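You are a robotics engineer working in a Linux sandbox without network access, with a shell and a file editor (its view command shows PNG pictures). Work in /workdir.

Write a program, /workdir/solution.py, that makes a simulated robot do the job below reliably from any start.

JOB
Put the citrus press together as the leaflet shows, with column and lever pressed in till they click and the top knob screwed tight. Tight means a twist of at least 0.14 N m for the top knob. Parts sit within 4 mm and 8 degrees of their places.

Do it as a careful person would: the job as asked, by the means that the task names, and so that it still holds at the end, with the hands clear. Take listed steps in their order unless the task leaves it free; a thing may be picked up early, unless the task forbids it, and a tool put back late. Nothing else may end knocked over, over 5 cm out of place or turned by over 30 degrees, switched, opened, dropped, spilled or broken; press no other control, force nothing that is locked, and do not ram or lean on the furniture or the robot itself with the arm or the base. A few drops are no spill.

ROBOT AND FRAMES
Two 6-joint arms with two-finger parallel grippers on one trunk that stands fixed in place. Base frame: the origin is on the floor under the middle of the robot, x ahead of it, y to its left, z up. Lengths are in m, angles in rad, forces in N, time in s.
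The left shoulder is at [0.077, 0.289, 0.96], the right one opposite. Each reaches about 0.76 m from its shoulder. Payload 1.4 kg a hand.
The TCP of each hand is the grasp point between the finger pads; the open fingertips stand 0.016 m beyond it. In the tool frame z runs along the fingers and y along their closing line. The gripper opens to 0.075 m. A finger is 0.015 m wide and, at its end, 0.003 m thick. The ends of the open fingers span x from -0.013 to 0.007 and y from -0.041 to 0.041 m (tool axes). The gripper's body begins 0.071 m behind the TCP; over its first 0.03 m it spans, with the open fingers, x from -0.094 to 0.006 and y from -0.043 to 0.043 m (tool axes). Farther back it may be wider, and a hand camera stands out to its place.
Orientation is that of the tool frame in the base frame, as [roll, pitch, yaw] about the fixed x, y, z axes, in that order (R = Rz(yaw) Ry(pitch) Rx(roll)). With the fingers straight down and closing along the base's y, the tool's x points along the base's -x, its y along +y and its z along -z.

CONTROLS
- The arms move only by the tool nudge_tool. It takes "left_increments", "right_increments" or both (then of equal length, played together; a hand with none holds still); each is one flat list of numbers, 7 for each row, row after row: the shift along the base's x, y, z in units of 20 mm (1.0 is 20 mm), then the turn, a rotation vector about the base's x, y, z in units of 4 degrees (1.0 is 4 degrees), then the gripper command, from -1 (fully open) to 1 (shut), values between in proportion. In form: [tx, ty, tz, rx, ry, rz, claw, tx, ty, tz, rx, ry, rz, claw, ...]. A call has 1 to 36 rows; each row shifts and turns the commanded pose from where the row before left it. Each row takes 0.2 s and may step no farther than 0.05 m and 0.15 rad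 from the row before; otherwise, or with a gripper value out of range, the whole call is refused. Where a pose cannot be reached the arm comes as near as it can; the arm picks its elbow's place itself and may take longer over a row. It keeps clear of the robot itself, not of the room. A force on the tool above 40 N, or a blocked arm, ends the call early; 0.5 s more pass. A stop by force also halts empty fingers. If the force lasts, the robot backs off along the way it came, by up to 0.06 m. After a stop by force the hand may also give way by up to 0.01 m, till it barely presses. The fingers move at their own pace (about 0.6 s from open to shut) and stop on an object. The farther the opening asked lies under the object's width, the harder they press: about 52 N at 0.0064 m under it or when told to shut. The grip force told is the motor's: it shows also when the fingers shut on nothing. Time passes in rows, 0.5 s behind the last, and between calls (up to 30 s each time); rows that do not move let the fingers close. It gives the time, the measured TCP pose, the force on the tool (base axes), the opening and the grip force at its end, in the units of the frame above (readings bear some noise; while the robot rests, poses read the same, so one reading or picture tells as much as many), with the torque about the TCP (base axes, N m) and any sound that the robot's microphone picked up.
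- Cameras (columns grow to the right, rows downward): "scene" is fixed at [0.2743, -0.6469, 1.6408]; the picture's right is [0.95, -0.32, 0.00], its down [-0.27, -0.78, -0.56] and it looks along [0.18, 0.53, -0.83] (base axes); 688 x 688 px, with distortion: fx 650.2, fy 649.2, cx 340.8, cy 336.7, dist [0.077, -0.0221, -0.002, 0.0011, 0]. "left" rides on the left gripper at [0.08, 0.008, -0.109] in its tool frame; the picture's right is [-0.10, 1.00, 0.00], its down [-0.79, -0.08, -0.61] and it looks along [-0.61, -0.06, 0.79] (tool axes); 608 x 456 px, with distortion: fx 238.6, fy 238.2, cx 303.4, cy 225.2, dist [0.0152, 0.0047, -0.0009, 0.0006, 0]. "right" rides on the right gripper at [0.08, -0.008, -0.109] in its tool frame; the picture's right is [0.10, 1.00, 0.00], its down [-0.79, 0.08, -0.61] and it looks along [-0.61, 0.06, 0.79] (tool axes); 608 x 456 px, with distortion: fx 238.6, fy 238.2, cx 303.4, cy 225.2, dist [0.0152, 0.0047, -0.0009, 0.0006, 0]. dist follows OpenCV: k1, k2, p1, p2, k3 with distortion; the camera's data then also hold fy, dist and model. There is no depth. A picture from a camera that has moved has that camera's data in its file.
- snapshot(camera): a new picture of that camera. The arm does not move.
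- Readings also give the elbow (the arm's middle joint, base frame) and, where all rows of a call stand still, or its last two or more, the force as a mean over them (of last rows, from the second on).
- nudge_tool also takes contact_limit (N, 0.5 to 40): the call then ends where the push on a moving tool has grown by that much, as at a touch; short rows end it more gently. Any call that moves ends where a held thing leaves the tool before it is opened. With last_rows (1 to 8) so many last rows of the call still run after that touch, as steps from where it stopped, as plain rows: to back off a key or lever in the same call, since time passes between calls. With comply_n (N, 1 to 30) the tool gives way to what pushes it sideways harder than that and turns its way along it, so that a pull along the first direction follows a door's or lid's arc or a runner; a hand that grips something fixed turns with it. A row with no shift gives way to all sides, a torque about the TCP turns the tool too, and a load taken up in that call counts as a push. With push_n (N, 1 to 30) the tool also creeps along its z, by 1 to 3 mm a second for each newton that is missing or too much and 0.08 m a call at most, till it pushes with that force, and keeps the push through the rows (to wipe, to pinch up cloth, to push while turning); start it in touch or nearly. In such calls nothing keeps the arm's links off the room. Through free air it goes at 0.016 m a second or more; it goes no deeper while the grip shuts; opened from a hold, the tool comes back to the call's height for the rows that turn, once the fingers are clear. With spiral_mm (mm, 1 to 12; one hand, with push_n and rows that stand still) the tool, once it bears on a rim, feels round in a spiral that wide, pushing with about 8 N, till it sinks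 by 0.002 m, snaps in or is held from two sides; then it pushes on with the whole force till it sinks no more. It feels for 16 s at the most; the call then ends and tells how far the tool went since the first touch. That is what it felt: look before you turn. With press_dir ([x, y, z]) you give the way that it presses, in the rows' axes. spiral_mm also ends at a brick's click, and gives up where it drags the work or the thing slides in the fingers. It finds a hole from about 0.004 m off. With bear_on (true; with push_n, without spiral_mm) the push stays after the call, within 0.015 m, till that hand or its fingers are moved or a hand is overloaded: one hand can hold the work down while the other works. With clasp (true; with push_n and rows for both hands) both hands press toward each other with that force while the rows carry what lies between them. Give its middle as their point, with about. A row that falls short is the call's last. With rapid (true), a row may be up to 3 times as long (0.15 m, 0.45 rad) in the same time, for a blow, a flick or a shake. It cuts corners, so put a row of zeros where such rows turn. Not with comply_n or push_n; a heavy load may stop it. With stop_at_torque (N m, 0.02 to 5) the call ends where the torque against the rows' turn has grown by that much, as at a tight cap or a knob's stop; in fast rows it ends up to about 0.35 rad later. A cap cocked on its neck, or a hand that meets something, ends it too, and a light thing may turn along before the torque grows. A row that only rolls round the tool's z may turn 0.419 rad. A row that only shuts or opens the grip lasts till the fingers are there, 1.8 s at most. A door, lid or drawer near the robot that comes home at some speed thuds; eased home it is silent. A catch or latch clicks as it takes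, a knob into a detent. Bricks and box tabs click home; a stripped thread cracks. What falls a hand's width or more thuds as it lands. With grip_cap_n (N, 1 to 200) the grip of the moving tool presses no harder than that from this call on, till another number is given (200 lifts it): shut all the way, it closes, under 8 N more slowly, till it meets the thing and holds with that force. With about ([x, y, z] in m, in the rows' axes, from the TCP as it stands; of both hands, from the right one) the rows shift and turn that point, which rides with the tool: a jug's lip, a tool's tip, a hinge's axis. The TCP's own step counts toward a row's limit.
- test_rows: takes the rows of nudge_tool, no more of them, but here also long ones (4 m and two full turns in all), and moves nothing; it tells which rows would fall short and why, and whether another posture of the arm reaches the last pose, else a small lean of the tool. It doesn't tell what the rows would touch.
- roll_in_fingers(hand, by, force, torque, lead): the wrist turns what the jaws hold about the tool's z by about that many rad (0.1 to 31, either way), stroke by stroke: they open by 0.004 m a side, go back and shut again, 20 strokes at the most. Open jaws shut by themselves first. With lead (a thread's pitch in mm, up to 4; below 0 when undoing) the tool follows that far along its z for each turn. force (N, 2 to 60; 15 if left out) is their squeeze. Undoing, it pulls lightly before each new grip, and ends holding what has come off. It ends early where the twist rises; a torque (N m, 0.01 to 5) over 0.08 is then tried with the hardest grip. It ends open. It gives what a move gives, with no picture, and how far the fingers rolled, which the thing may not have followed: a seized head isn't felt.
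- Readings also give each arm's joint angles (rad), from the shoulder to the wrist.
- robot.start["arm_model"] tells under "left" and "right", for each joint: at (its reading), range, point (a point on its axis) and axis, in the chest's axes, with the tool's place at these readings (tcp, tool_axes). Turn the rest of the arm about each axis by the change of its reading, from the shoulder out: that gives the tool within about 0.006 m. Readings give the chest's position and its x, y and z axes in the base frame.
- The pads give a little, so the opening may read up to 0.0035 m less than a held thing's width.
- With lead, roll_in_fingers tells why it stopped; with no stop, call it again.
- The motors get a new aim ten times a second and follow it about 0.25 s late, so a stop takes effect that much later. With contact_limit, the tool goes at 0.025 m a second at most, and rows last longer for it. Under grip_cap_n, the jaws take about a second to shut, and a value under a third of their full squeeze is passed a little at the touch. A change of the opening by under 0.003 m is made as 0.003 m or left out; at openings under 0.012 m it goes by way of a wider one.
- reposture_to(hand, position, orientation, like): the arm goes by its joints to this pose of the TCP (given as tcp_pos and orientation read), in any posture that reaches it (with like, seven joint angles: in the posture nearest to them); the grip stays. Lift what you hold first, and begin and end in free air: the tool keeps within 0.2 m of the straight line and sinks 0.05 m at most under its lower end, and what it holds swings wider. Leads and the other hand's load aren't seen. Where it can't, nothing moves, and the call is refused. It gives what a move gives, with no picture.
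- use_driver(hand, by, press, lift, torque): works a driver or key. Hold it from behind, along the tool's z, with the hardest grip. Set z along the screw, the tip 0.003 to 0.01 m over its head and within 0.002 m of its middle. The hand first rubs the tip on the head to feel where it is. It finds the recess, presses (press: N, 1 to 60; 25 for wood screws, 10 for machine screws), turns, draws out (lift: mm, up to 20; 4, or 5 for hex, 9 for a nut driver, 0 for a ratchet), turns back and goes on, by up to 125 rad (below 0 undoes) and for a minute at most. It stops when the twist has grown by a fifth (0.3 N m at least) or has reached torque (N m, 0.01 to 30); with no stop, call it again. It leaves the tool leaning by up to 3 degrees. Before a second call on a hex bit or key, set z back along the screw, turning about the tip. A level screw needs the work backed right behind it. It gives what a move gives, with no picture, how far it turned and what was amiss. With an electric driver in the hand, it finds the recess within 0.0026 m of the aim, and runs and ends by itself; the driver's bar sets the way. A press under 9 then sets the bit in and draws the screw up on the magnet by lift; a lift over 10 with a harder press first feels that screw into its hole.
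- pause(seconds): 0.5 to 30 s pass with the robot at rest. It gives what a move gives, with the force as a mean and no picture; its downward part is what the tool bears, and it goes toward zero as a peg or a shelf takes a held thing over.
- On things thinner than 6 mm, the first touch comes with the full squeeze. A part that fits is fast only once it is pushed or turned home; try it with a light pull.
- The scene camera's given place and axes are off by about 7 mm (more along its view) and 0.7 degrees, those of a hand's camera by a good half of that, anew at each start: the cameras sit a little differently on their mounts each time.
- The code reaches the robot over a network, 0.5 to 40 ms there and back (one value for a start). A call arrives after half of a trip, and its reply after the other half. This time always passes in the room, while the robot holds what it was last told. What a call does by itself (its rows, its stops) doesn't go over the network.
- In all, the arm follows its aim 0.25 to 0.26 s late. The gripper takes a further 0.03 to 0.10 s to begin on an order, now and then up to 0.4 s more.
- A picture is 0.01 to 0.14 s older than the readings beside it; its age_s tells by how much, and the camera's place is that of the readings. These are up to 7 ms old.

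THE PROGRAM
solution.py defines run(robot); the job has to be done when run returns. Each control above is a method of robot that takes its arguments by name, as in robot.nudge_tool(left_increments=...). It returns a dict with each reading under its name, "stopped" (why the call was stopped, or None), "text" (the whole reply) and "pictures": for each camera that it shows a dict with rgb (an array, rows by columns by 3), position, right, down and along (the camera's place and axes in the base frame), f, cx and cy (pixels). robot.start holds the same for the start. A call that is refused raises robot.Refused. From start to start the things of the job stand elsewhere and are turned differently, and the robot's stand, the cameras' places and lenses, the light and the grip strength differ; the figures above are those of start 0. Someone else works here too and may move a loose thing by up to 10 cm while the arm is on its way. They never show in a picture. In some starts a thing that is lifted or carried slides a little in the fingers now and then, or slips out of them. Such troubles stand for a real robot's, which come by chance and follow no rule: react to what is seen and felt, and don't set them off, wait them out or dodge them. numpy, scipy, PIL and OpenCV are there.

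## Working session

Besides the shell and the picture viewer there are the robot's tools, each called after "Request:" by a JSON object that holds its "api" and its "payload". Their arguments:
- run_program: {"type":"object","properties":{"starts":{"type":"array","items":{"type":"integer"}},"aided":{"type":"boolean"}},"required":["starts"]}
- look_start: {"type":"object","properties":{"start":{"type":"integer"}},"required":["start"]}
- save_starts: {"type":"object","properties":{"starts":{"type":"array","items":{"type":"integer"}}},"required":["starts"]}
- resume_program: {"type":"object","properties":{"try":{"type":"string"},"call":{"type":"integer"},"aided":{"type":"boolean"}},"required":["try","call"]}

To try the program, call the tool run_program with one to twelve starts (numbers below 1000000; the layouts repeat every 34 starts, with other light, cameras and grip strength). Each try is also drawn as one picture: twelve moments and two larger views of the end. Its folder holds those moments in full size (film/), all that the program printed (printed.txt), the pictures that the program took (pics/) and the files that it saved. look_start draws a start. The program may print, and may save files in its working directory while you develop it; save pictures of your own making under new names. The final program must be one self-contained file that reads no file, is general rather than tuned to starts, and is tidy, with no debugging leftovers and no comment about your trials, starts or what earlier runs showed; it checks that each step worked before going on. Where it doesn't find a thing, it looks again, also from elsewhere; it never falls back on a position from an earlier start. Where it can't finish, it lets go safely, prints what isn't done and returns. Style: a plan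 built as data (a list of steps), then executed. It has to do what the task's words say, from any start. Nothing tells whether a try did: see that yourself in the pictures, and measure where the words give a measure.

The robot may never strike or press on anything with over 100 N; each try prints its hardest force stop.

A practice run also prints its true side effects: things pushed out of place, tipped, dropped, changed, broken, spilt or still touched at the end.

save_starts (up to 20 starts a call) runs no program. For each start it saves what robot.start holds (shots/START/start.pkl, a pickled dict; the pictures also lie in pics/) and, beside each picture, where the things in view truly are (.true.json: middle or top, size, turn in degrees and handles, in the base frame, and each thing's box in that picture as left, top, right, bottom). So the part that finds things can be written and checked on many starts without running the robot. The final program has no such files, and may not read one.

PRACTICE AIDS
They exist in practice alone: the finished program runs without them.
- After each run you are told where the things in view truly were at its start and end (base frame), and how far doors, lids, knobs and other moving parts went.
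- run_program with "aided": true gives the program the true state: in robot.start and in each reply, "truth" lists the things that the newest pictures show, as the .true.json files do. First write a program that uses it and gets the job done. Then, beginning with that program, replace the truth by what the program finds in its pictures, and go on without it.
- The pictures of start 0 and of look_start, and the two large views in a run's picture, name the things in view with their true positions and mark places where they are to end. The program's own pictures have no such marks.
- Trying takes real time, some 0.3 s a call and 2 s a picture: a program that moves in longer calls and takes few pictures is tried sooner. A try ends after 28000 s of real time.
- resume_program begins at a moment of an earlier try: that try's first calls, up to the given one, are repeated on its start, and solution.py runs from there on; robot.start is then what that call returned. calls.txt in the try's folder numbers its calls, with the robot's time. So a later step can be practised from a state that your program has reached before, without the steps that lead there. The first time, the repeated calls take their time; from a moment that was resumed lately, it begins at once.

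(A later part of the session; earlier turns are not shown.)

```bash
cd /workdir; cat src/f_belief.py src/g_room.py
```

```text
# ---------------------------------------------------------------- what the robot believes

class ArmModel:
    """Where the tool truly is for given joint readings: joint offsets, sag, and offsets of shoulder and tool."""

    OFFSET, SAG, FOOT, TOOL, WANDER = (slice(6 * k, 6 * k + 6) for k in range(5))
    EXPECTED = np.r_[np.zeros(6), 0, 0.001, 0.0006, 0.007, 0.007, 0, np.zeros(18)]
    DOUBT = np.r_[np.array([1, 1.2, 1.2, 3, 2.5, 3]) * DEG, 1e-6, 0.001, 0.001, 0.003, 0.004, 1e-6,
                  np.array([7, 7, 7]) * MM, np.array([0.5, 0.5, 0.5]) * DEG,
                  np.array([1, 1, 1]) * MM, np.array([0.25, 0.25, 0.25]) * DEG,
                  np.array([0.6, 0.6, 0.6]) * MM, np.array([0.16, 0.16, 0.16]) * DEG]

    def __init__(self, hand):
        self.hand, self.errors, self.q = hand, self.EXPECTED.copy(), None
        self.mass = self.load = 0.0

    def ends(self):
        foot = shift(*SHOULDER[self.hand])
        return nudged(foot, self.errors[self.FOOT]) @ inv(foot), nudged(np.eye(4), self.errors[self.TOOL] + self.errors[self.WANDER])

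    def bent(self, q):
        return self.errors[self.OFFSET] + self.errors[self.SAG] * holding_torques(self.hand, q, self.load)

    def tool(self, q):
        foot, tip = self.ends()
        return foot @ forward(self.hand, q + self.bent(q)) @ tip

    def joints(self, tool):
        foot, tip = self.ends()
        q = backward(self.hand, inv(foot) @ tool @ inv(tip))
        return q - self.bent(q - self.errors[self.OFFSET])

    def slopes(self):
        """How the tool's twist depends on the errors, in the present posture."""
        tool, joints = self.tool(self.q), jacobian(self.hand, self.q + self.bent(self.q))
        axes = np.kron(np.eye(2), tool[:3, :3])
        return np.hstack([joints, joints * holding_torques(self.hand, self.q, self.load),
                          lever_arm(tool[:3, 3] - SHOULDER[self.hand]), axes, axes])


def resting_doubt(name, place, turn):
    """The doubt of a thing that lies on the table; the lever rocks on its thick end."""
    return spread_of((place, place, 1.0), (2, 2, turn)) if name == "lever" else spread_of((place, place, 0.15), (0.1, 0.1, turn))


class Belief:
    """One Kalman filter over the arms' errors and the poses of cameras and parts, each relative to what carries it."""

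    def __init__(self):
        self.arms = {hand: ArmModel(hand) for hand in HANDS}
        self.index = {hand: slice(30 * k, 30 * k + 30) for k, hand in enumerate(HANDS)}
        names = ["left camera", "right camera", "scene camera", *PARTS]
        self.index.update({name: slice(60 + 6 * k, 66 + 6 * k) for k, name in enumerate(names)})
        self.doubt = np.diag(np.r_[ArmModel.DOUBT, ArmModel.DOUBT, np.ones(6 * len(names))] ** 2)
        self.local, self.carrier = {}, {}

    def put(self, name, local, doubt, carrier=None):
        at = self.index[name]
        self.doubt[at], self.doubt[:, at] = 0, 0
        self.doubt[at, at] = doubt
        self.local[name], self.carrier[name] = local, carrier

    def forget(self, name):
        self.local.pop(name, None)
        self.carrier.pop(name, None)

    def loosen(self, name, doubt):
        """Admit that the thing may have shifted; the doubt is given in the base's axes."""
        axes = np.kron(np.eye(2), self.pose(self.carrier[name])[:3, :3])
        self.doubt[self.index[name], self.index[name]] += axes.T @ doubt @ axes

    def parts(self, carrier="any"):
        return [name for name in self.local if name in PARTS and carrier in ("any", self.carrier[name])]

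    def pose(self, name):
        if name is None:
            return np.eye(4)
        if name in HANDS:
            return self.arms[name].tool(self.arms[name].q)
        return self.pose(self.carrier[name]) @ self.local[name]

    def slopes(self, name, point):
        """How the twist of the thing about the point depends on the filter's state."""
        out = np.zeros((6, len(self.doubt)))
        while name is not None:
            own = (self.arms[name].slopes() if name in HANDS else
                   np.kron(np.eye(2), self.pose(self.carrier[name])[:3, :3]))
            out[:, self.index[name]] = lever_arm(point - self.pose(name)[:3, 3]) @ own
            name = self.carrier.get(name)
        return out

    def between(self, name, other, point=None):
        """Slopes and doubt of the thing's twist as seen from the other."""
        point = self.pose(name)[:3, 3] if point is None else point
        slopes = self.slopes(name, point) - self.slopes(other, point)
        return slopes, slopes @ self.doubt @ slopes.T + spread_of(0.01, 0.002)

    def hand_over(self, name, carrier):
        """From now on the thing rides on the carrier (None: the table)."""
        slopes, _ = self.between(name, carrier)
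        change = np.eye(len(self.doubt))
        change[self.index[name]] = np.kron(np.eye(2), self.pose(carrier)[:3, :3].T) @ slopes
        self.doubt = change @ self.doubt @ change.T
        self.local[name], self.carrier[name] = inv(self.pose(carrier)) @ self.pose(name), carrier

    def moved(self, hand, q):
        arm = self.arms[hand]
        kept = 1.0 if arm.q is None else np.exp(-np.linalg.norm(q - arm.q) / 1.2)
        at = np.arange(len(self.doubt))[self.index[hand]][arm.WANDER]
        self.doubt[at] *= kept
        self.doubt[:, at] *= kept
        self.doubt[at, at] += (1 - kept ** 2) * arm.DOUBT[arm.WANDER] ** 2
        arm.errors[arm.WANDER] *= kept
        arm.q = q

    def learn(self, slopes, doubt, twist, left):
        """Take in that a twist of the given doubt has turned out as told, with so much doubt left."""
        gain = self.doubt @ slopes.T @ np.linalg.inv(doubt)
        self.doubt = self.doubt - gain @ (doubt - left) @ gain.T
        self.doubt = (self.doubt + self.doubt.T) / 2
        step = gain @ twist
        for hand, arm in self.arms.items():
            arm.errors += step[self.index[hand]]
        for name in self.local:
            self.local[name] = nudged(self.local[name], step[self.index[name]])

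    def pin(self, name, other, T, noise):
        """Take in that the thing stands at T, in the base frame, to within the noise."""
        slopes, doubt = self.between(name, other)
        gain = doubt @ np.linalg.inv(doubt + noise)
        self.learn(slopes, doubt, gain @ twist_between(self.pose(name), T), doubt - gain @ doubt)

    def in_fingers(self, name, shifts, turns):
        """A doubt of a held part that is given about the TCP and in the tool's axes."""
        tool = self.pose(self.carrier[name])
        change = lever_arm(self.pose(name)[:3, 3] - tool[:3, 3]) @ np.kron(np.eye(2), tool[:3, :3])
        return change @ spread_of(shifts, turns) @ change.T

    def sight(self, view, name, need=0.33):
        """Fit one part in a picture and, if it is there, learn from it. It may have slid in the fingers or on the table."""
        part, camera, held = PARTS[name], view.camera + " camera", self.carrier[name] in HANDS
        view.pose = self.pose(camera)
        covers = [(PARTS[other].mesh, self.pose(other)) for other in self.parts() if other != name]
        slopes, doubt = self.between(name, camera)
        fit = Fit(view, part.mesh, self.pose(name), doubt, covers)
        if fit.seen > 40 and (held or (self.carrier[name] is None and fit.support < 0.7 * part.crisp)):
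            slack = self.in_fingers(name, (6, 0.1, 6), (0.5, 10, 0.5)) if held else resting_doubt(name, 9, 7)
            slid = Fit(view, part.mesh, self.pose(name), doubt + slack, covers)
            if slid.seen > 40 and slid.support > max(0.75 * part.crisp, fit.support + (0.07 if held else 0.18)):
                self.loosen(name, slack)
                fit, (slopes, doubt) = slid, self.between(name, camera)
        fit.good = fit.support > need and fit.surprise < 5.5
        if fit.good:
            self.learn(slopes, doubt, fit.twist, fit.left)
        return fit


# ---------------------------------------------------------------- free space

SLAB = np.array([(-0.13, -0.45, 0.838), (0.154, 0.45, 0.896)])
MAST = np.array([(-0.09, -0.04, 0.89), (0.0, 0.04, 1.9)])
WORK_SPACE = np.array([(-0.4, -0.9, TABLE_TOP), (0.95, 0.9, 2.0)])
TALLEST_PART, NEAR_HALF = 0.06, 0.55
NEXT_TABLE = np.array([(0.1, 0.5, 0.0), (1.5, 1.5, 1.02)])
TRUNK = Mesh(*(capped([oblong(*(box[1] - box[0])[:2] / 2 / MM + 6, 0, z / MM, *box.mean(0)[:2] / MM, facets=1)
                       for z in np.linspace(*box[:, 2], 5)]) for box in (SLAB, MAST)))


def box_distance(box, points):
    return np.linalg.norm(np.maximum(np.maximum(box[0] - points, points - box[1]), 0), axis=-1)


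def arm_balls(belief, hand, opening, loaded=True):
    """Coarse balls over a whole arm, and what it holds."""
    arm = belief.arms[hand]
    centres, radii = link_balls(hand, arm.q + arm.bent(arm.q))
    wide = opening / 2
    own = [(-0.003, s * wide, 0.002, 0.017) for s in (-1, 1)] + [(-0.018, s * (wide + 0.004), -0.028, 0.028) for s in (-1, 1)]
    own += [(x, y, -0.072, 0.037) for x in (-0.02, -0.068) for y in (-0.028, 0.028)]
    own += [(0.089, 0, -0.121, 0.022), (0.055, 0, -0.124, 0.014), (0.025, 0, -0.124, 0.014)]
    centres, radii = [centres, carry(belief.pose(hand), np.array(own)[:, :3])], [radii, np.array(own)[:, 3]]
    for name in belief.parts(hand) if loaded else ():
        points = PARTS[name].hull[::6]
        centres.append(carry(belief.pose(name), points))
        radii.append(np.full(len(points), 0.012))
    return np.vstack(centres), np.concatenate(radii)


class Room:
    """Everything that one arm has to keep clear of."""

    def __init__(self, belief, hand, ignore=(), other_arm=None):
        self.arm, self.other_arm = belief.arms[hand], other_arm
        self.things = [(PARTS[name], belief.pose(name)) for name in belief.parts()
                       if name not in ignore and belief.carrier[name] not in HANDS]
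        self.load = [carry(belief.local[name], PARTS[name].hull) for name in belief.parts(hand) if name not in ignore]
        self.space = WORK_SPACE.copy()
        if len(belief.parts()) < len(PARTS):
            self.space[0, 2] += TALLEST_PART
        if "leaflet" not in belief.local:
            self.space[1, 0] = NEAR_HALF

    def to_things(self, points, radii=0.0, horizon=0.05):
        radii = np.broadcast_to(radii, points.shape[:-1])
        out = np.full(radii.shape, horizon)
        for part, T in self.things:
            centre = carry(T, part.mesh.centre)
            near = abs(points[..., 1] - centre[1]) < part.mesh.radius + horizon + radii
            near[near] = abs(points[near] - centre).max(-1) < part.mesh.radius + horizon + radii[near]
            out[near] = np.minimum(out[near], part.solid.distance(carry(inv(T), points[near])) - radii[near])
        return out.min(-1)

    def to_walls(self, points, radii):
        inside = np.minimum(points - self.space[0], self.space[1] - points).min(-1)
        return (np.minimum(inside, box_distance(NEXT_TABLE, points)) - radii).min(-1)

    def to_robot(self, points, radii):
        out = (np.minimum(box_distance(SLAB, points), box_distance(MAST, points)) - radii).min(-1)
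        return out if self.other_arm is None else np.minimum(out, self.to_balls(points, radii, *self.other_arm) - 0.02)

    @staticmethod
    def to_balls(points, radii, centres, sizes):
        squares = ((points ** 2).sum(-1)[..., None] + (centres ** 2).sum(-1)[..., None, :]
                   - 2 * points @ np.swapaxes(centres, -1, -2))
        return ((np.sqrt(np.maximum(squares, 0)) - sizes).min(-1) - radii).min(-1)

    def clearance(self, q, opening, fine=False):
        """The least distance of the arm, and its load, from anything, for joint angles of any batch shape."""
        hand, tool = self.arm.hand, self.arm.tool(q)
        links, sizes = link_balls(hand, q + self.arm.bent(q))
        rough, slack = gripper_balls(round(opening, 3), False)
        points, radii = gripper_balls(round(opening, 3), fine)
        points = np.vstack([points, *self.load])
        radii = np.r_[radii, np.zeros(len(points) - len(radii)), sizes[3:] + 0.006]
        points = np.concatenate([placed(tool, points), links[..., 3:, :]], -2)
        outline = np.concatenate([placed(tool, np.vstack([rough, *(load[::3] for load in self.load)])), links[..., 3:, :]], -2)
        widths = np.r_[slack, np.zeros(outline.shape[-2] - len(slack) - len(sizes[3:])), sizes[3:]]
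        as_read = placed(forward(hand, q), rough[:-23])
        foot = np.broadcast_to(SHOULDER[hand] - 0.035 * UP, links[..., :1, :].shape)
        return np.min([self.to_things(points, radii), self.to_walls(points, radii), self.to_robot(outline, widths),
                       box_distance(SLAB, as_read).min(-1) - 0.004,
                       self.to_balls(placed(tool, rough), slack, np.concatenate([foot, links[..., :6, :]], -2), 0.047)], 0)

    def route(self, start, goal, opening, chance, margin=0.022):
        """Joint postures from start to goal whose straight joins are free; None if there is no way."""
        ends = np.array([start, goal])
        at_ends = np.minimum(self.clearance(ends, opening), margin) - 0.004
        tips = self.arm.tool(ends)[:, :3, 3]
        weights = np.array([0.5, 0.5, 0.35, 0.25, 0.22, 0.12])

        def free(a, b):
            q = np.linspace(a, b, 2 + int(abs(b - a) @ weights / 0.015))
            tip = self.arm.tool(q)[:, :3, 3]
            wanted = np.minimum(margin, (at_ends + 0.25 * np.linalg.norm(tip[:, None] - tips, axis=2)).min(1))
            return bool((self.clearance(q, opening) > wanted).all())

        def shortened(path):
            short = [0]
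            while short[-1] < len(path) - 1:
                short.append(next(k for k in range(len(path) - 1, short[-1], -1)
                                  if k == short[-1] + 1 or free(path[short[-1]], path[k])))
            return [path[k] for k in short]

        if free(start, goal):
            return [start, goal]
        trees = [[[start]], [[goal]]]
        for attempt in range(700):
            grown, other = trees[attempt % 2], trees[1 - attempt % 2]
            width = min(0.15 + attempt / 250, 1.0)
            lifted = start + chance.uniform() * (goal - start) - np.array([0, 0.8, 0.3, 0, 0, 0]) * width * chance.uniform()
            aim = np.clip(lifted + width * chance.normal(size=6), JOINT_LOW + 0.06, JOINT_HIGH - 0.06)
            stem = min(grown, key=lambda path: abs(aim - path[-1]) @ weights)
            aim = stem[-1] + (aim - stem[-1]) * min(1, chance.choice((0.06, 0.15, 0.4)) / (abs(aim - stem[-1]) @ weights))
            if free(stem[-1], aim):
                grown.append(stem + [aim])
                for twig in sorted(other, key=lambda path: abs(aim - path[-1]) @ weights + 0.03 * len(path))[:2]:
                    if free(aim, twig[-1]):
                        path = grown[-1] + twig[::-1]
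                        return shortened(path[::-1] if attempt % 2 else path)
        return None
```

```bash
cd /workdir; cat src/g_ways.py src/h_rig.py
```

```text
# ---------------------------------------------------------------- choosing grasps

PICK_RISE, PICK_GAP, DROP_GAP = 0.06, 0.014, 0.010


def jaw_gap(width, extra):
    return min(FULL_OPEN, width + extra)


def raised(T, height):
    return shift(z=height) @ T


class Access:
    """What it costs one hand to go straight down to a part with each of some grasps, for each of some poses of the part."""

    def __init__(self, room, grasps, widths, poses, rise, extra, spare=0.06):
        self.room, self.grasps, self.widths, self.poses, self.extra = room, grasps, widths, poses, extra
        self.heights = np.linspace(0, rise, 3 + int(rise / 0.04))
        self.cost = np.full((len(grasps), len(poses)), np.inf)
        self.stage = np.zeros(self.cost.shape, np.int8)
        points, radii = gripper_balls(0.03, False)
        able = np.array([(grasp[:, 2] @ poses[:, 2].T < 0.1) & ((poses[:, 2, :3] @ carry(grasp, points).T - radii).min(1)
                                                                + poses[:, 2, 3] > TABLE_TOP) for grasp in grasps])
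        able = able.reshape(self.cost.shape)
        for rows, columns in (part.T for part in np.array_split(np.argwhere(able), 1 + able.sum() // 10000)):
            q = self.postures(rows, columns, self.heights[[0, len(self.heights) // 2, -1]])
            room_left = leeway(q).min(1)
            awkward = 3 * np.maximum(0.35 - room_left, 0) + 0.1 * np.nan_to_num(q[:, 0, 4:] ** 2).sum(1)
            self.cost[rows, columns] = np.where(room_left > spare, awkward, np.inf)

    def postures(self, rows, columns, heights):
        tools = self.poses[columns] @ self.grasps[rows]
        return self.room.arm.joints(tools[:, None] + heights[:, None, None] * np.outer(np.eye(4)[2], np.eye(4)[3]))

    def firm_up(self, rows, columns):
        """Take these entries one stage further: a rough look at the lowest pose first, then a close one along the way."""
        stages = np.where(np.isfinite(self.cost[rows, columns]), self.stage[rows, columns], 2)
        stages[(stages == 1) & (np.cumsum(stages == 1) > 40)] = 2
        for width, fine in itertools.product(np.unique(self.widths[rows]), (0, 1)):
            chosen = (self.widths[rows] == width) & (stages == fine)
            at = rows[chosen], columns[chosen]
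            if chosen.any():
                q = self.postures(*at, self.heights if fine else self.heights[:1])
                clear = self.room.clearance(q, jaw_gap(width, self.extra), bool(fine)).min(1)
                price = 2 * np.maximum(1 - clear / 0.014, 0) ** 2 if fine else 0
                self.cost[at] += np.where(clear > 0.002, price, np.inf)
                self.stage[at] += 1


def cheapest_grasps(price, accesses, count=1):
    """The grasps with the least total cost over the accesses, fully checked, as rows and their totals."""
    for _ in range(80):
        total = price + sum(access.cost.min(1) for access in accesses)
        rows = np.argsort(total)[:400]
        rows = rows[np.isfinite(total[rows])]
        checked = np.ones(len(rows), bool)
        for access in accesses:
            checked &= access.stage[rows, access.cost[rows].argmin(1)] == 2
        if checked[:count].all():
            break
        for access in accesses:
            access.firm_up(rows, access.cost[rows].argmin(1))
    return rows[checked][:count], total[rows[checked][:count]]


@dataclass
class Leg:
    """One carry. The grasp is the tool's pose in the part's frame turned by `variant`, and so is the goal."""
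    hand: str
    grasp: np.ndarray
    width: float
    variant: np.ndarray
    goal: np.ndarray
    cost: float
    final: bool


class Ways:
    """The ways to get one part to its seat: at once, or by way of a free spot on the table."""

    def __init__(self, belief, name, seat, rise, area, held=None, shunned=()):
        self.part, self.seat, self.area = PARTS[name], seat, area
        self.rooms = {hand: Room(belief, hand, [name]) for hand in HANDS}
        self.rise, self.held, self.lies = rise, held, belief.pose(name)
        grasps, price, widths = self.part.grasps
        self.price = price + sum(0.5 * (widths == leg.width) * (abs(grasps - leg.grasp).max((1, 2)) < 0.3) for leg in shunned)
        self.sinks = {hand: Access(room, grasps, widths, seat @ self.part.alike, rise, DROP_GAP) for hand, room in self.rooms.items()}
        self.sources = {hand: Access(room, grasps, widths, self.lies @ self.part.alike, PICK_RISE, PICK_GAP)
                        for hand, room in self.rooms.items() if not held}
        self.in_hand = held and inv(belief.local[name] @ held.variant)

    def best(self):
        direct = self.direct()
        if direct and direct.cost < 4:
            return direct
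        legs = [leg for leg in (direct, self.by_table()) if leg]
        return min(legs, key=lambda leg: leg.cost, default=None)

    def leg(self, hand, row, goal, cost, final):
        if self.held:
            return Leg(hand, self.in_hand, self.held.width, self.held.variant, goal, cost, final)
        source = self.sources[hand]
        return Leg(hand, source.grasps[row], source.widths[row], self.part.alike[source.cost[row].argmin()], goal, cost, final)

    def held_access(self, poses, rise, spare):
        return Access(self.rooms[self.held.hand], self.in_hand[None], np.array([self.held.width]), poses, rise, DROP_GAP, spare)

    def direct(self):
        legs = []
        for hand in [self.held.hand] if self.held else HANDS:
            sink = self.held_access(self.seat @ self.part.alike, self.rise, 0.02) if self.held else self.sinks[hand]
            found = cheapest_grasps(np.zeros(1), [sink]) if self.held else cheapest_grasps(self.price, [self.sources[hand], sink])
            legs += [self.leg(hand, row, sink.poses[sink.cost[row].argmin()], cost, True) for row, cost in zip(*found)]
        return min(legs, key=lambda leg: leg.cost, default=None)

    def spots(self, count=260):
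        """Poses in which the part can rest clear of all else, each in several like variants, and a cost for each."""
        chance = np.random.default_rng(2)
        low, high = self.area.min(0), self.area.max(0)
        rest = self.part.rest
        outline = carry(rest, self.part.hull[::3])
        middle = shift(*-carry(rest, self.part.balance)[:2])
        spots, costs = [], []
        for _ in range(12 * count):
            spot = shift(*chance.uniform(low, high), TABLE_TOP) @ rot_z(chance.uniform(-np.pi, np.pi)) @ middle
            points = carry(spot, outline)
            if all(cv2.pointPolygonTest(self.area, tuple(p), False) > 0 for p in points[::5, :2]):
                free = self.rooms["left"].to_things(points)
                if free > 0.02:
                    spots.append(spot @ rest)
                    costs.append(25 * (0.05 - free))
            if len(spots) == count:
                break
        variants = self.part.alike[::max(1, self.part.turns // (4 if abs(rest[2, 2]) < 0.9 else 12))]
        return np.reshape(spots, (-1, 1, 4, 4)) @ variants, np.array(costs)

    def by_table(self):
        spots, crowding = self.spots()
        if not len(spots):
            return None
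        poses = spots.reshape(-1, 4, 4)

        def onward(hand, end, rise, extra):
            rows, price = cheapest_grasps(self.price, [end], 120)
            return hand, rows, price, Access(self.rooms[hand], end.grasps[rows], end.widths[rows], poses, rise, extra)

        firsts = ([(self.held.hand, [0], np.zeros(1), self.held_access(poses, 0.04, 0.06))] if self.held else
                  [onward(hand, self.sources[hand], 0.04, DROP_GAP) for hand in HANDS])
        seconds = [onward(hand, self.sinks[hand], PICK_RISE, PICK_GAP) for hand in HANDS]
        sides = [[option for option in side if len(option[1])] for side in (firsts, seconds)]
        if not all(sides):
            return None
        for _ in range(60):
            tables = [np.vstack([price[:, None] + access.cost for _, _, price, access in side]) for side in sides]
            tables = [table.reshape(len(table), len(spots), -1) for table in tables]
            total = crowding + sum(table.min((0, 2)) for table in tables)
            ranked = np.argsort(total)[:60]
            ranked = ranked[np.isfinite(total[ranked])]
            if not len(ranked):
                return None
            sure, chosen = True, []
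            for side, table in zip(sides, tables):
                lines, variant = np.divmod(table[:, ranked].transpose(1, 0, 2).reshape(len(ranked), -1).argmin(1), spots.shape[1])
                columns = ranked * spots.shape[1] + variant
                for hand, rows, _, access in side:
                    mine = (lines >= 0) & (lines < len(rows))
                    if mine[0]:
                        sure &= access.stage[lines[0], columns[0]] == 2
                        chosen.append((hand, rows[lines[0]], poses[columns[0]]))
                    access.firm_up(lines[mine], columns[mine])
                    lines = lines - len(rows)
            if sure:
                return self.leg(*chosen[0], total[ranked[0]] + 1, False)
        return None


@dataclass
class Sweep:
    """A grasp of an upright round part, and the headings between which the hand can swing it."""
    hand: str
    grasp: np.ndarray
    width: float
    first: float
    last: float

    def tool(self, place, angle):
        return pose(place) @ rot_z(angle) @ self.grasp


def widest_sweep(belief, name):
    """The best way to turn a part clockwise about its upright, stroke by stroke; None if there is none."""
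    pace, options = 7.5 * DEG, []
    headings = np.array([pose(belief.pose(name)[:3, 3]) @ rot_z(k * pace) for k in range(48)])
    for hand in HANDS:
        room = Room(belief, hand, [name])
        for grasp, price, width in zip(*PARTS[name].grasps):
            q = room.arm.joints(headings @ grasp)
            able = (leeway(q) > 0.13) & (abs(q[:, 4]) < 1.15) & (grasp[2, 2] < -0.1)
            if price < 1.5 and able.sum() > 2:
                able[able] = room.clearance(q[able], jaw_gap(width, PICK_GAP)) > 0.006
                runs = ndimage.label(np.r_[able, able])[0]
                run = np.flatnonzero(runs == np.bincount(runs[runs > 0], minlength=2).argmax())[:40]
                if able.sum() > 2 and len(run) > 2:
                    options.append((np.log(len(run)) - 0.5 * price, Sweep(hand, grasp, width, run[-1] * pace, run[0] * pace)))
    return max(options, key=lambda option: option[0], default=(0, None))[1]


# ---------------------------------------------------------------- moving and looking

PARKED = {"left": np.array([0.35, -0.45, 1.9, 1.4, 0, 0]), "right": np.array([-0.35, -0.45, 1.9, 1.4, 0, 0])}


class Snag(Exception):
    """Something did not go as meant; the step that meets it tries anew."""


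def other_hand(hand):
    return HANDS[1 - HANDS.index(hand)]


def eased(count):
    run = np.arange(1, count + 1) / count
    return run * run * (3 - 2 * run)


class Rig:
    """The robot with its belief: moves in the true base frame, and takes pictures into the belief."""

    DRAG = np.array([2.5, 5.0, 2.0, 4.0, 4.5, 3.5]) * 1e-3
    STIFFNESS = np.array([80.0, 80.0, 70.0, 14.0, 12.0, 12.0])

    def __init__(self, robot):
        self.robot, self.belief, self.reply, self.chance = robot, Belief(), robot.start, np.random.default_rng(1)
        self.aim = {hand: self.reading(hand) for hand in HANDS}
        self.asked = {hand: FULL_OPEN for hand in HANDS}
        self.bias = {hand: np.zeros(6) for hand in HANDS}
        self.way = {hand: np.zeros(6) for hand in HANDS}
        self.adrift = {hand: False for hand in HANDS}
        self.clicks, self.missed = 0, dict.fromkeys(PARTS, 0)
        self.note(robot.start)
        self.wanted = {hand: self.joints(hand) for hand in HANDS}
        for camera in ("scene", *HANDS):
            self.mount(View(camera, robot.start["pictures"][camera]))

    def mount(self, view):
        """Start a camera's pose off; a hand's camera is set right by the fingers that it sees."""
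        name, hand = view.camera + " camera", view.camera if view.camera in HANDS else None
        local = nominal_mount(hand) if hand else view.told
        axes = np.kron(np.eye(2), local[:3, :3])
        doubt = spread_of((3, 3, 5.5), 0.35) if hand else spread_of((6, 6, 11), 0.6)
        self.belief.put(name, local, axes @ doubt @ axes.T, hand)
        if hand:
            view.pose, tool = self.belief.pose(name), self.tool(hand)
            fingers, body = gripper_meshes(hand, round(self.opening(hand) / MM))
            slopes, doubt = self.belief.between(hand, name)
            fit = Fit(view, fingers, tool, doubt, [(body, tool)])
            if fit.support > 0.4:
                self.belief.learn(slopes, doubt, fit.twist, fit.left)

    def reading(self, hand):
        return pose(self.reply[hand + "_tcp_pos"], Rotation.from_euler("xyz", self.reply[hand + "_orientation"]).as_matrix())

    def note(self, reply):
        self.reply = reply
        self.clicks += any(word in str(reply.get("heard")) for word in ("snap", "click"))
        for hand in HANDS:
            swing, lift, _, elbow, pitch, yaw, roll = reply[hand + "_joint angles"]
            side = 1 if hand == "right" else -1
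            q = np.array([side * swing, lift, elbow, pitch, side * (np.pi / 2 - yaw), side * roll])
            q += np.linalg.lstsq(jacobian(hand, q), twist_between(forward(hand, q), self.reading(hand)), rcond=0.02)[0]
            self.belief.moved(hand, q)

    def tool(self, hand):
        return self.belief.pose(hand)

    def joints(self, hand):
        return self.belief.arms[hand].q

    def opening(self, hand):
        return self.reply[hand + "_opening"]

    def twisting(self, hand):
        """The torque on the tool about the upright."""
        return self.reply[hand + "_moment"][2]

    def room(self, hand, ignore=(), alone=False):
        other = other_hand(hand)
        return Room(self.belief, hand, ignore, None if alone else arm_balls(self.belief, other, self.opening(other)))

    def play(self, hand, aims, **options):
        """Send the commanded poses as rows; returns why they ended early, or None."""
        rows, last = [], self.aim[hand]
        for aim in aims:
            step = twist_between(last, aim)
            count = 1 + int(max(np.linalg.norm(step[:3]) / 0.048, np.linalg.norm(step[3:]) / 0.145))
            rows += [[*step[:3] / count / 0.02, *step[3:] / count / (4 * DEG), 1 - 2 * self.asked[hand] / FULL_OPEN]] * count
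            last = aim
        for first in range(0, len(rows), 36):
            flat = [float(x) for row in rows[first:first + 36] for x in row]
            self.note(self.robot.nudge_tool(**{hand + "_increments": flat}, **options))
            ended = self.reply["stopped"] or next((str(value) for key, value in self.reply.items() if "out of reach" in key), None)
            if ended:
                self.anchor(hand)
                return ended
        self.aim[hand] = last
        return None

    def anchor(self, hand):
        """Rows count from the commanded pose, which an early end leaves unknown: name it anew, right where the arm is."""
        arm = self.belief.arms[hand]
        arm.load, self.way[hand], self.bias[hand], self.wanted[hand] = arm.mass, np.zeros(6), np.zeros(6), arm.q
        aim = self.aim_for(hand, arm.q)
        try:
            self.note(self.robot.reposture_to(hand=hand, position=aim[:3, 3].tolist(), like=list(self.reply[hand + "_joint angles"]),
                                              orientation=Rotation.from_matrix(aim[:3, :3]).as_euler("xyz").tolist()))
            self.adrift[hand] = bool(self.reply["stopped"])
        except self.robot.Refused:
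            self.adrift[hand] = True
        self.aim[hand] = self.reading(hand) if self.adrift[hand] else aim

    def aim_for(self, hand, q):
        """The pose to command for a posture: ahead of each joint's friction and of the load's sag."""
        weight = holding_torques(hand, q, self.belief.arms[hand].load) - holding_torques(hand, q, 0.0)
        ahead = self.way[hand] * self.DRAG + self.bias[hand] - weight / self.STIFFNESS
        return forward(hand, np.clip(q + ahead, JOINT_LOW - [0, 0, 0.12, 0, 0, 0], JOINT_HIGH))

    def follow(self, hand, postures, **options):
        """Go through joint postures; returns why that ended early, or None."""
        if leeway(np.array(postures)).min() < -0.12:
            raise Snag("out of reach")
        aims, last = [], self.joints(hand)
        for q in postures:
            self.way[hand] = np.clip(self.way[hand] + (q - last) / 0.002, -1, 1)
            aims.append(self.aim_for(hand, q))
            self.wanted[hand] = last = q
        return self.play(hand, aims, **options)

    def travel(self, hand, goal, ignore=()):
        """Go to a joint posture by a free way."""
        if self.adrift[hand]:
            self.anchor(hand)
        path = self.room(hand, ignore).route(self.joints(hand), goal, self.opening(hand), self.chance)
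        if path is None:
            raise Snag("no free way")
        postures = []
        for a, b in zip(path, path[1:]):
            tools = forward(hand, np.linspace(a, b, 9))
            length, turn = np.sum([gap(A, B) for A, B in zip(tools, tools[1:])], 0)
            count = 2 + int(max(length / 0.03, turn / 0.095, abs(b - a).max() / 0.12))
            postures += [a + (b - a) * u for u in eased(count)] + [b]
        ended = self.follow(hand, postures)
        if ended:
            raise Snag(ended)

    def travel_to_best(self, hand, postures, scores):
        """Go to the best of the postures that can be got to; tells whether one could."""
        for q in postures[np.argsort(-scores)[:3]]:
            try:
                self.travel(hand, q)
                return True
            except Snag:
                continue
        return False

    def park(self, hand):
        if abs(self.joints(hand) - PARKED[hand]).max() > 0.1:
            self.travel(hand, PARKED[hand])

    def slide(self, hand, goal, step=0.012, **options):
        """Go to a tool pose in a straight line; returns why it ended early, or None."""
        arm = self.belief.arms[hand]
        start, arm.load = self.tool(hand), arm.mass
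        twist = twist_between(start, goal)
        count = 1 + int(max(np.linalg.norm(twist[:3]) / step, np.linalg.norm(twist[3:]) / 0.06))
        tools = np.array([nudged(start, twist * u) for u in eased(count)])
        return self.follow(hand, arm.joints(tools), **options)

    def settle(self, hand, goal, sideways=0.001, upward=0.0018, point=(0, 0, 0), tries=5):
        """Correct in free air till a point of the tool frame is where the goal puts it; tells whether it got there."""
        wanted = self.belief.arms[hand].joints(goal)
        for attempt in range(tries + 1):
            miss = carry(goal, point) - carry(self.tool(hand), point)
            if np.linalg.norm(miss[:2]) < sideways and abs(miss[2]) < upward and gap(self.tool(hand), goal)[1] < 0.8 * DEG:
                return True
            if attempt < tries:
                self.bias[hand] = np.clip(self.bias[hand] + 0.5 * (self.wanted[hand] - self.joints(hand)), -0.04, 0.04)
                self.follow(hand, [wanted])
        return False

    def trim(self, hand, miss):
        """Aim ahead by part of a miss that is given as a shift of the tool."""
        change = np.linalg.lstsq(jacobian(hand, self.joints(hand)), np.r_[0.6 * miss, 0, 0, 0], rcond=0.02)[0]
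        self.bias[hand] = np.clip(self.bias[hand] + change, -0.04, 0.04)

    def strain(self, hand, q):
        """How far the most strained joint gives for each newton that the tool presses down with."""
        return (abs(holding_torques(hand, q, 1 / 9.81) - holding_torques(hand, q, 0.0)) / self.STIFFNESS).max(-1)

    def press(self, hand, goal, force, stir=0.0, rows=2):
        """Stay at the goal and bear down by straining the joints, while circling in ever wider and then narrower rounds."""
        arm, run = self.belief.arms[hand], np.arange(1, rows + 1)
        radii = stir * abs(np.sin(np.pi * run / rows)) ** 0.7
        tools = np.array([shift(r * np.cos(k), r * np.sin(k)) @ goal for k, r in zip(run, radii)])
        arm.load = arm.mass - force / 9.81
        return self.follow(hand, arm.joints(tools))

    def jab(self, hand, goal, force):
        """One short push down on the spot; a lasting strain of that size would count as a blocked arm."""
        arm, aims = self.belief.arms[hand], []
        for share in (0.5, 1, 0.5, 0):
            arm.load = arm.mass - share * force / 9.81
            aims.append(self.aim_for(hand, arm.joints(goal)))
        return self.play(hand, aims)

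    def jaws(self, hand, opening, force=None):
        self.asked[hand] = opening
        self.play(hand, [self.aim[hand]], **({"grip_cap_n": force} if force else {}))

    def picture(self, camera):
        view = View(camera, self.robot.snapshot(camera=camera)["pictures"][camera])
        view.posture = self.joints(camera) if camera in HANDS else None
        self.mask(view)
        return view

    def mask(self, view):
        view.pose = self.belief.pose(view.camera + " camera")
        pieces, centres, radii = [(TRUNK, np.eye(4))] if view.camera == "scene" else [], [], []
        for hand, arm in self.belief.arms.items():
            pieces += [(mesh, self.tool(hand)) for mesh in gripper_meshes(hand, round(self.opening(hand) / MM))]
            links, sizes = link_balls(hand, arm.q + arm.bent(arm.q))
            centres += list(links)
            radii += list(sizes * 1.1)
            if hand != view.camera:
                centres += list(carry(self.tool(hand), [(x, 0, -0.123) for x in np.linspace(0.089, 0, 9)]))
                radii += [0.021] + [0.011] * 8
        view.block(pieces, (centres, radii))

    def study(self, view, first=(), only=None):
        """Learn from each part that the picture should show, the surest first; returns the fits by name."""
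        belief, camera, worth = self.belief, view.camera + " camera", {}
        for name in belief.parts() if only is None else only:
            points = carry(belief.pose(name), PARTS[name].hull)
            size = view.shows(points).sum() * (view.focal[0] * 0.008 / max(view.depth(points.mean(0)), 0.05)) ** 2
            if size > 500 or (name in first and size > 0):
                worth[name] = size / (np.trace(belief.between(name, camera)[1][:3, :3]) + 0.002 ** 2)
        fits = {name: belief.sight(view, name) for name in sorted(worth, key=worth.get, reverse=True)}
        for name, fit in fits.items():
            self.missed[name] = 0 if fit.support > 0.6 * PARTS[name].crisp else self.missed[name] + (fit.seen > 40 and not fit.good)
        return fits

    def look(self, camera, first=()):
        return self.study(self.picture(camera), first)

    def viewpoints(self, hand, target, distances):
        """Free postures from which the hand's camera sees the target, with the unit rays from the target to the camera."""
        room, mount = self.room(hand), self.belief.local[hand + " camera"]
        ahead = np.arctan2(*(target - SHOULDER[hand])[1::-1])
        turn, tilt, distance, aside = np.array(list(itertools.product(
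            np.arange(-100, 101, 12.5) * DEG, np.arange(-10, 91, 10) * DEG, distances, (-0.5, 0, 0.5)))).T
        tools = np.tile(np.eye(4), (len(turn), 1, 1))
        tools[:, :3, :3] = aimed(ahead + turn, tilt)
        local = carry(mount, unit(np.c_[aside, 0 * aside - 0.42, 0 * aside + 1]) * distance[:, None])
        tools[:, :3, 3] = target - np.einsum("nij,nj->ni", tools[:, :3, :3], local)
        q = room.arm.joints(tools)
        able = leeway(q) > 0.1
        able[able] = room.clearance(q[able], self.opening(hand)) > 0.028
        rays = placed(tools[able], mount[None, :3, 3])[:, 0] - target
        return q[able], rays, abs(aside[able])
```

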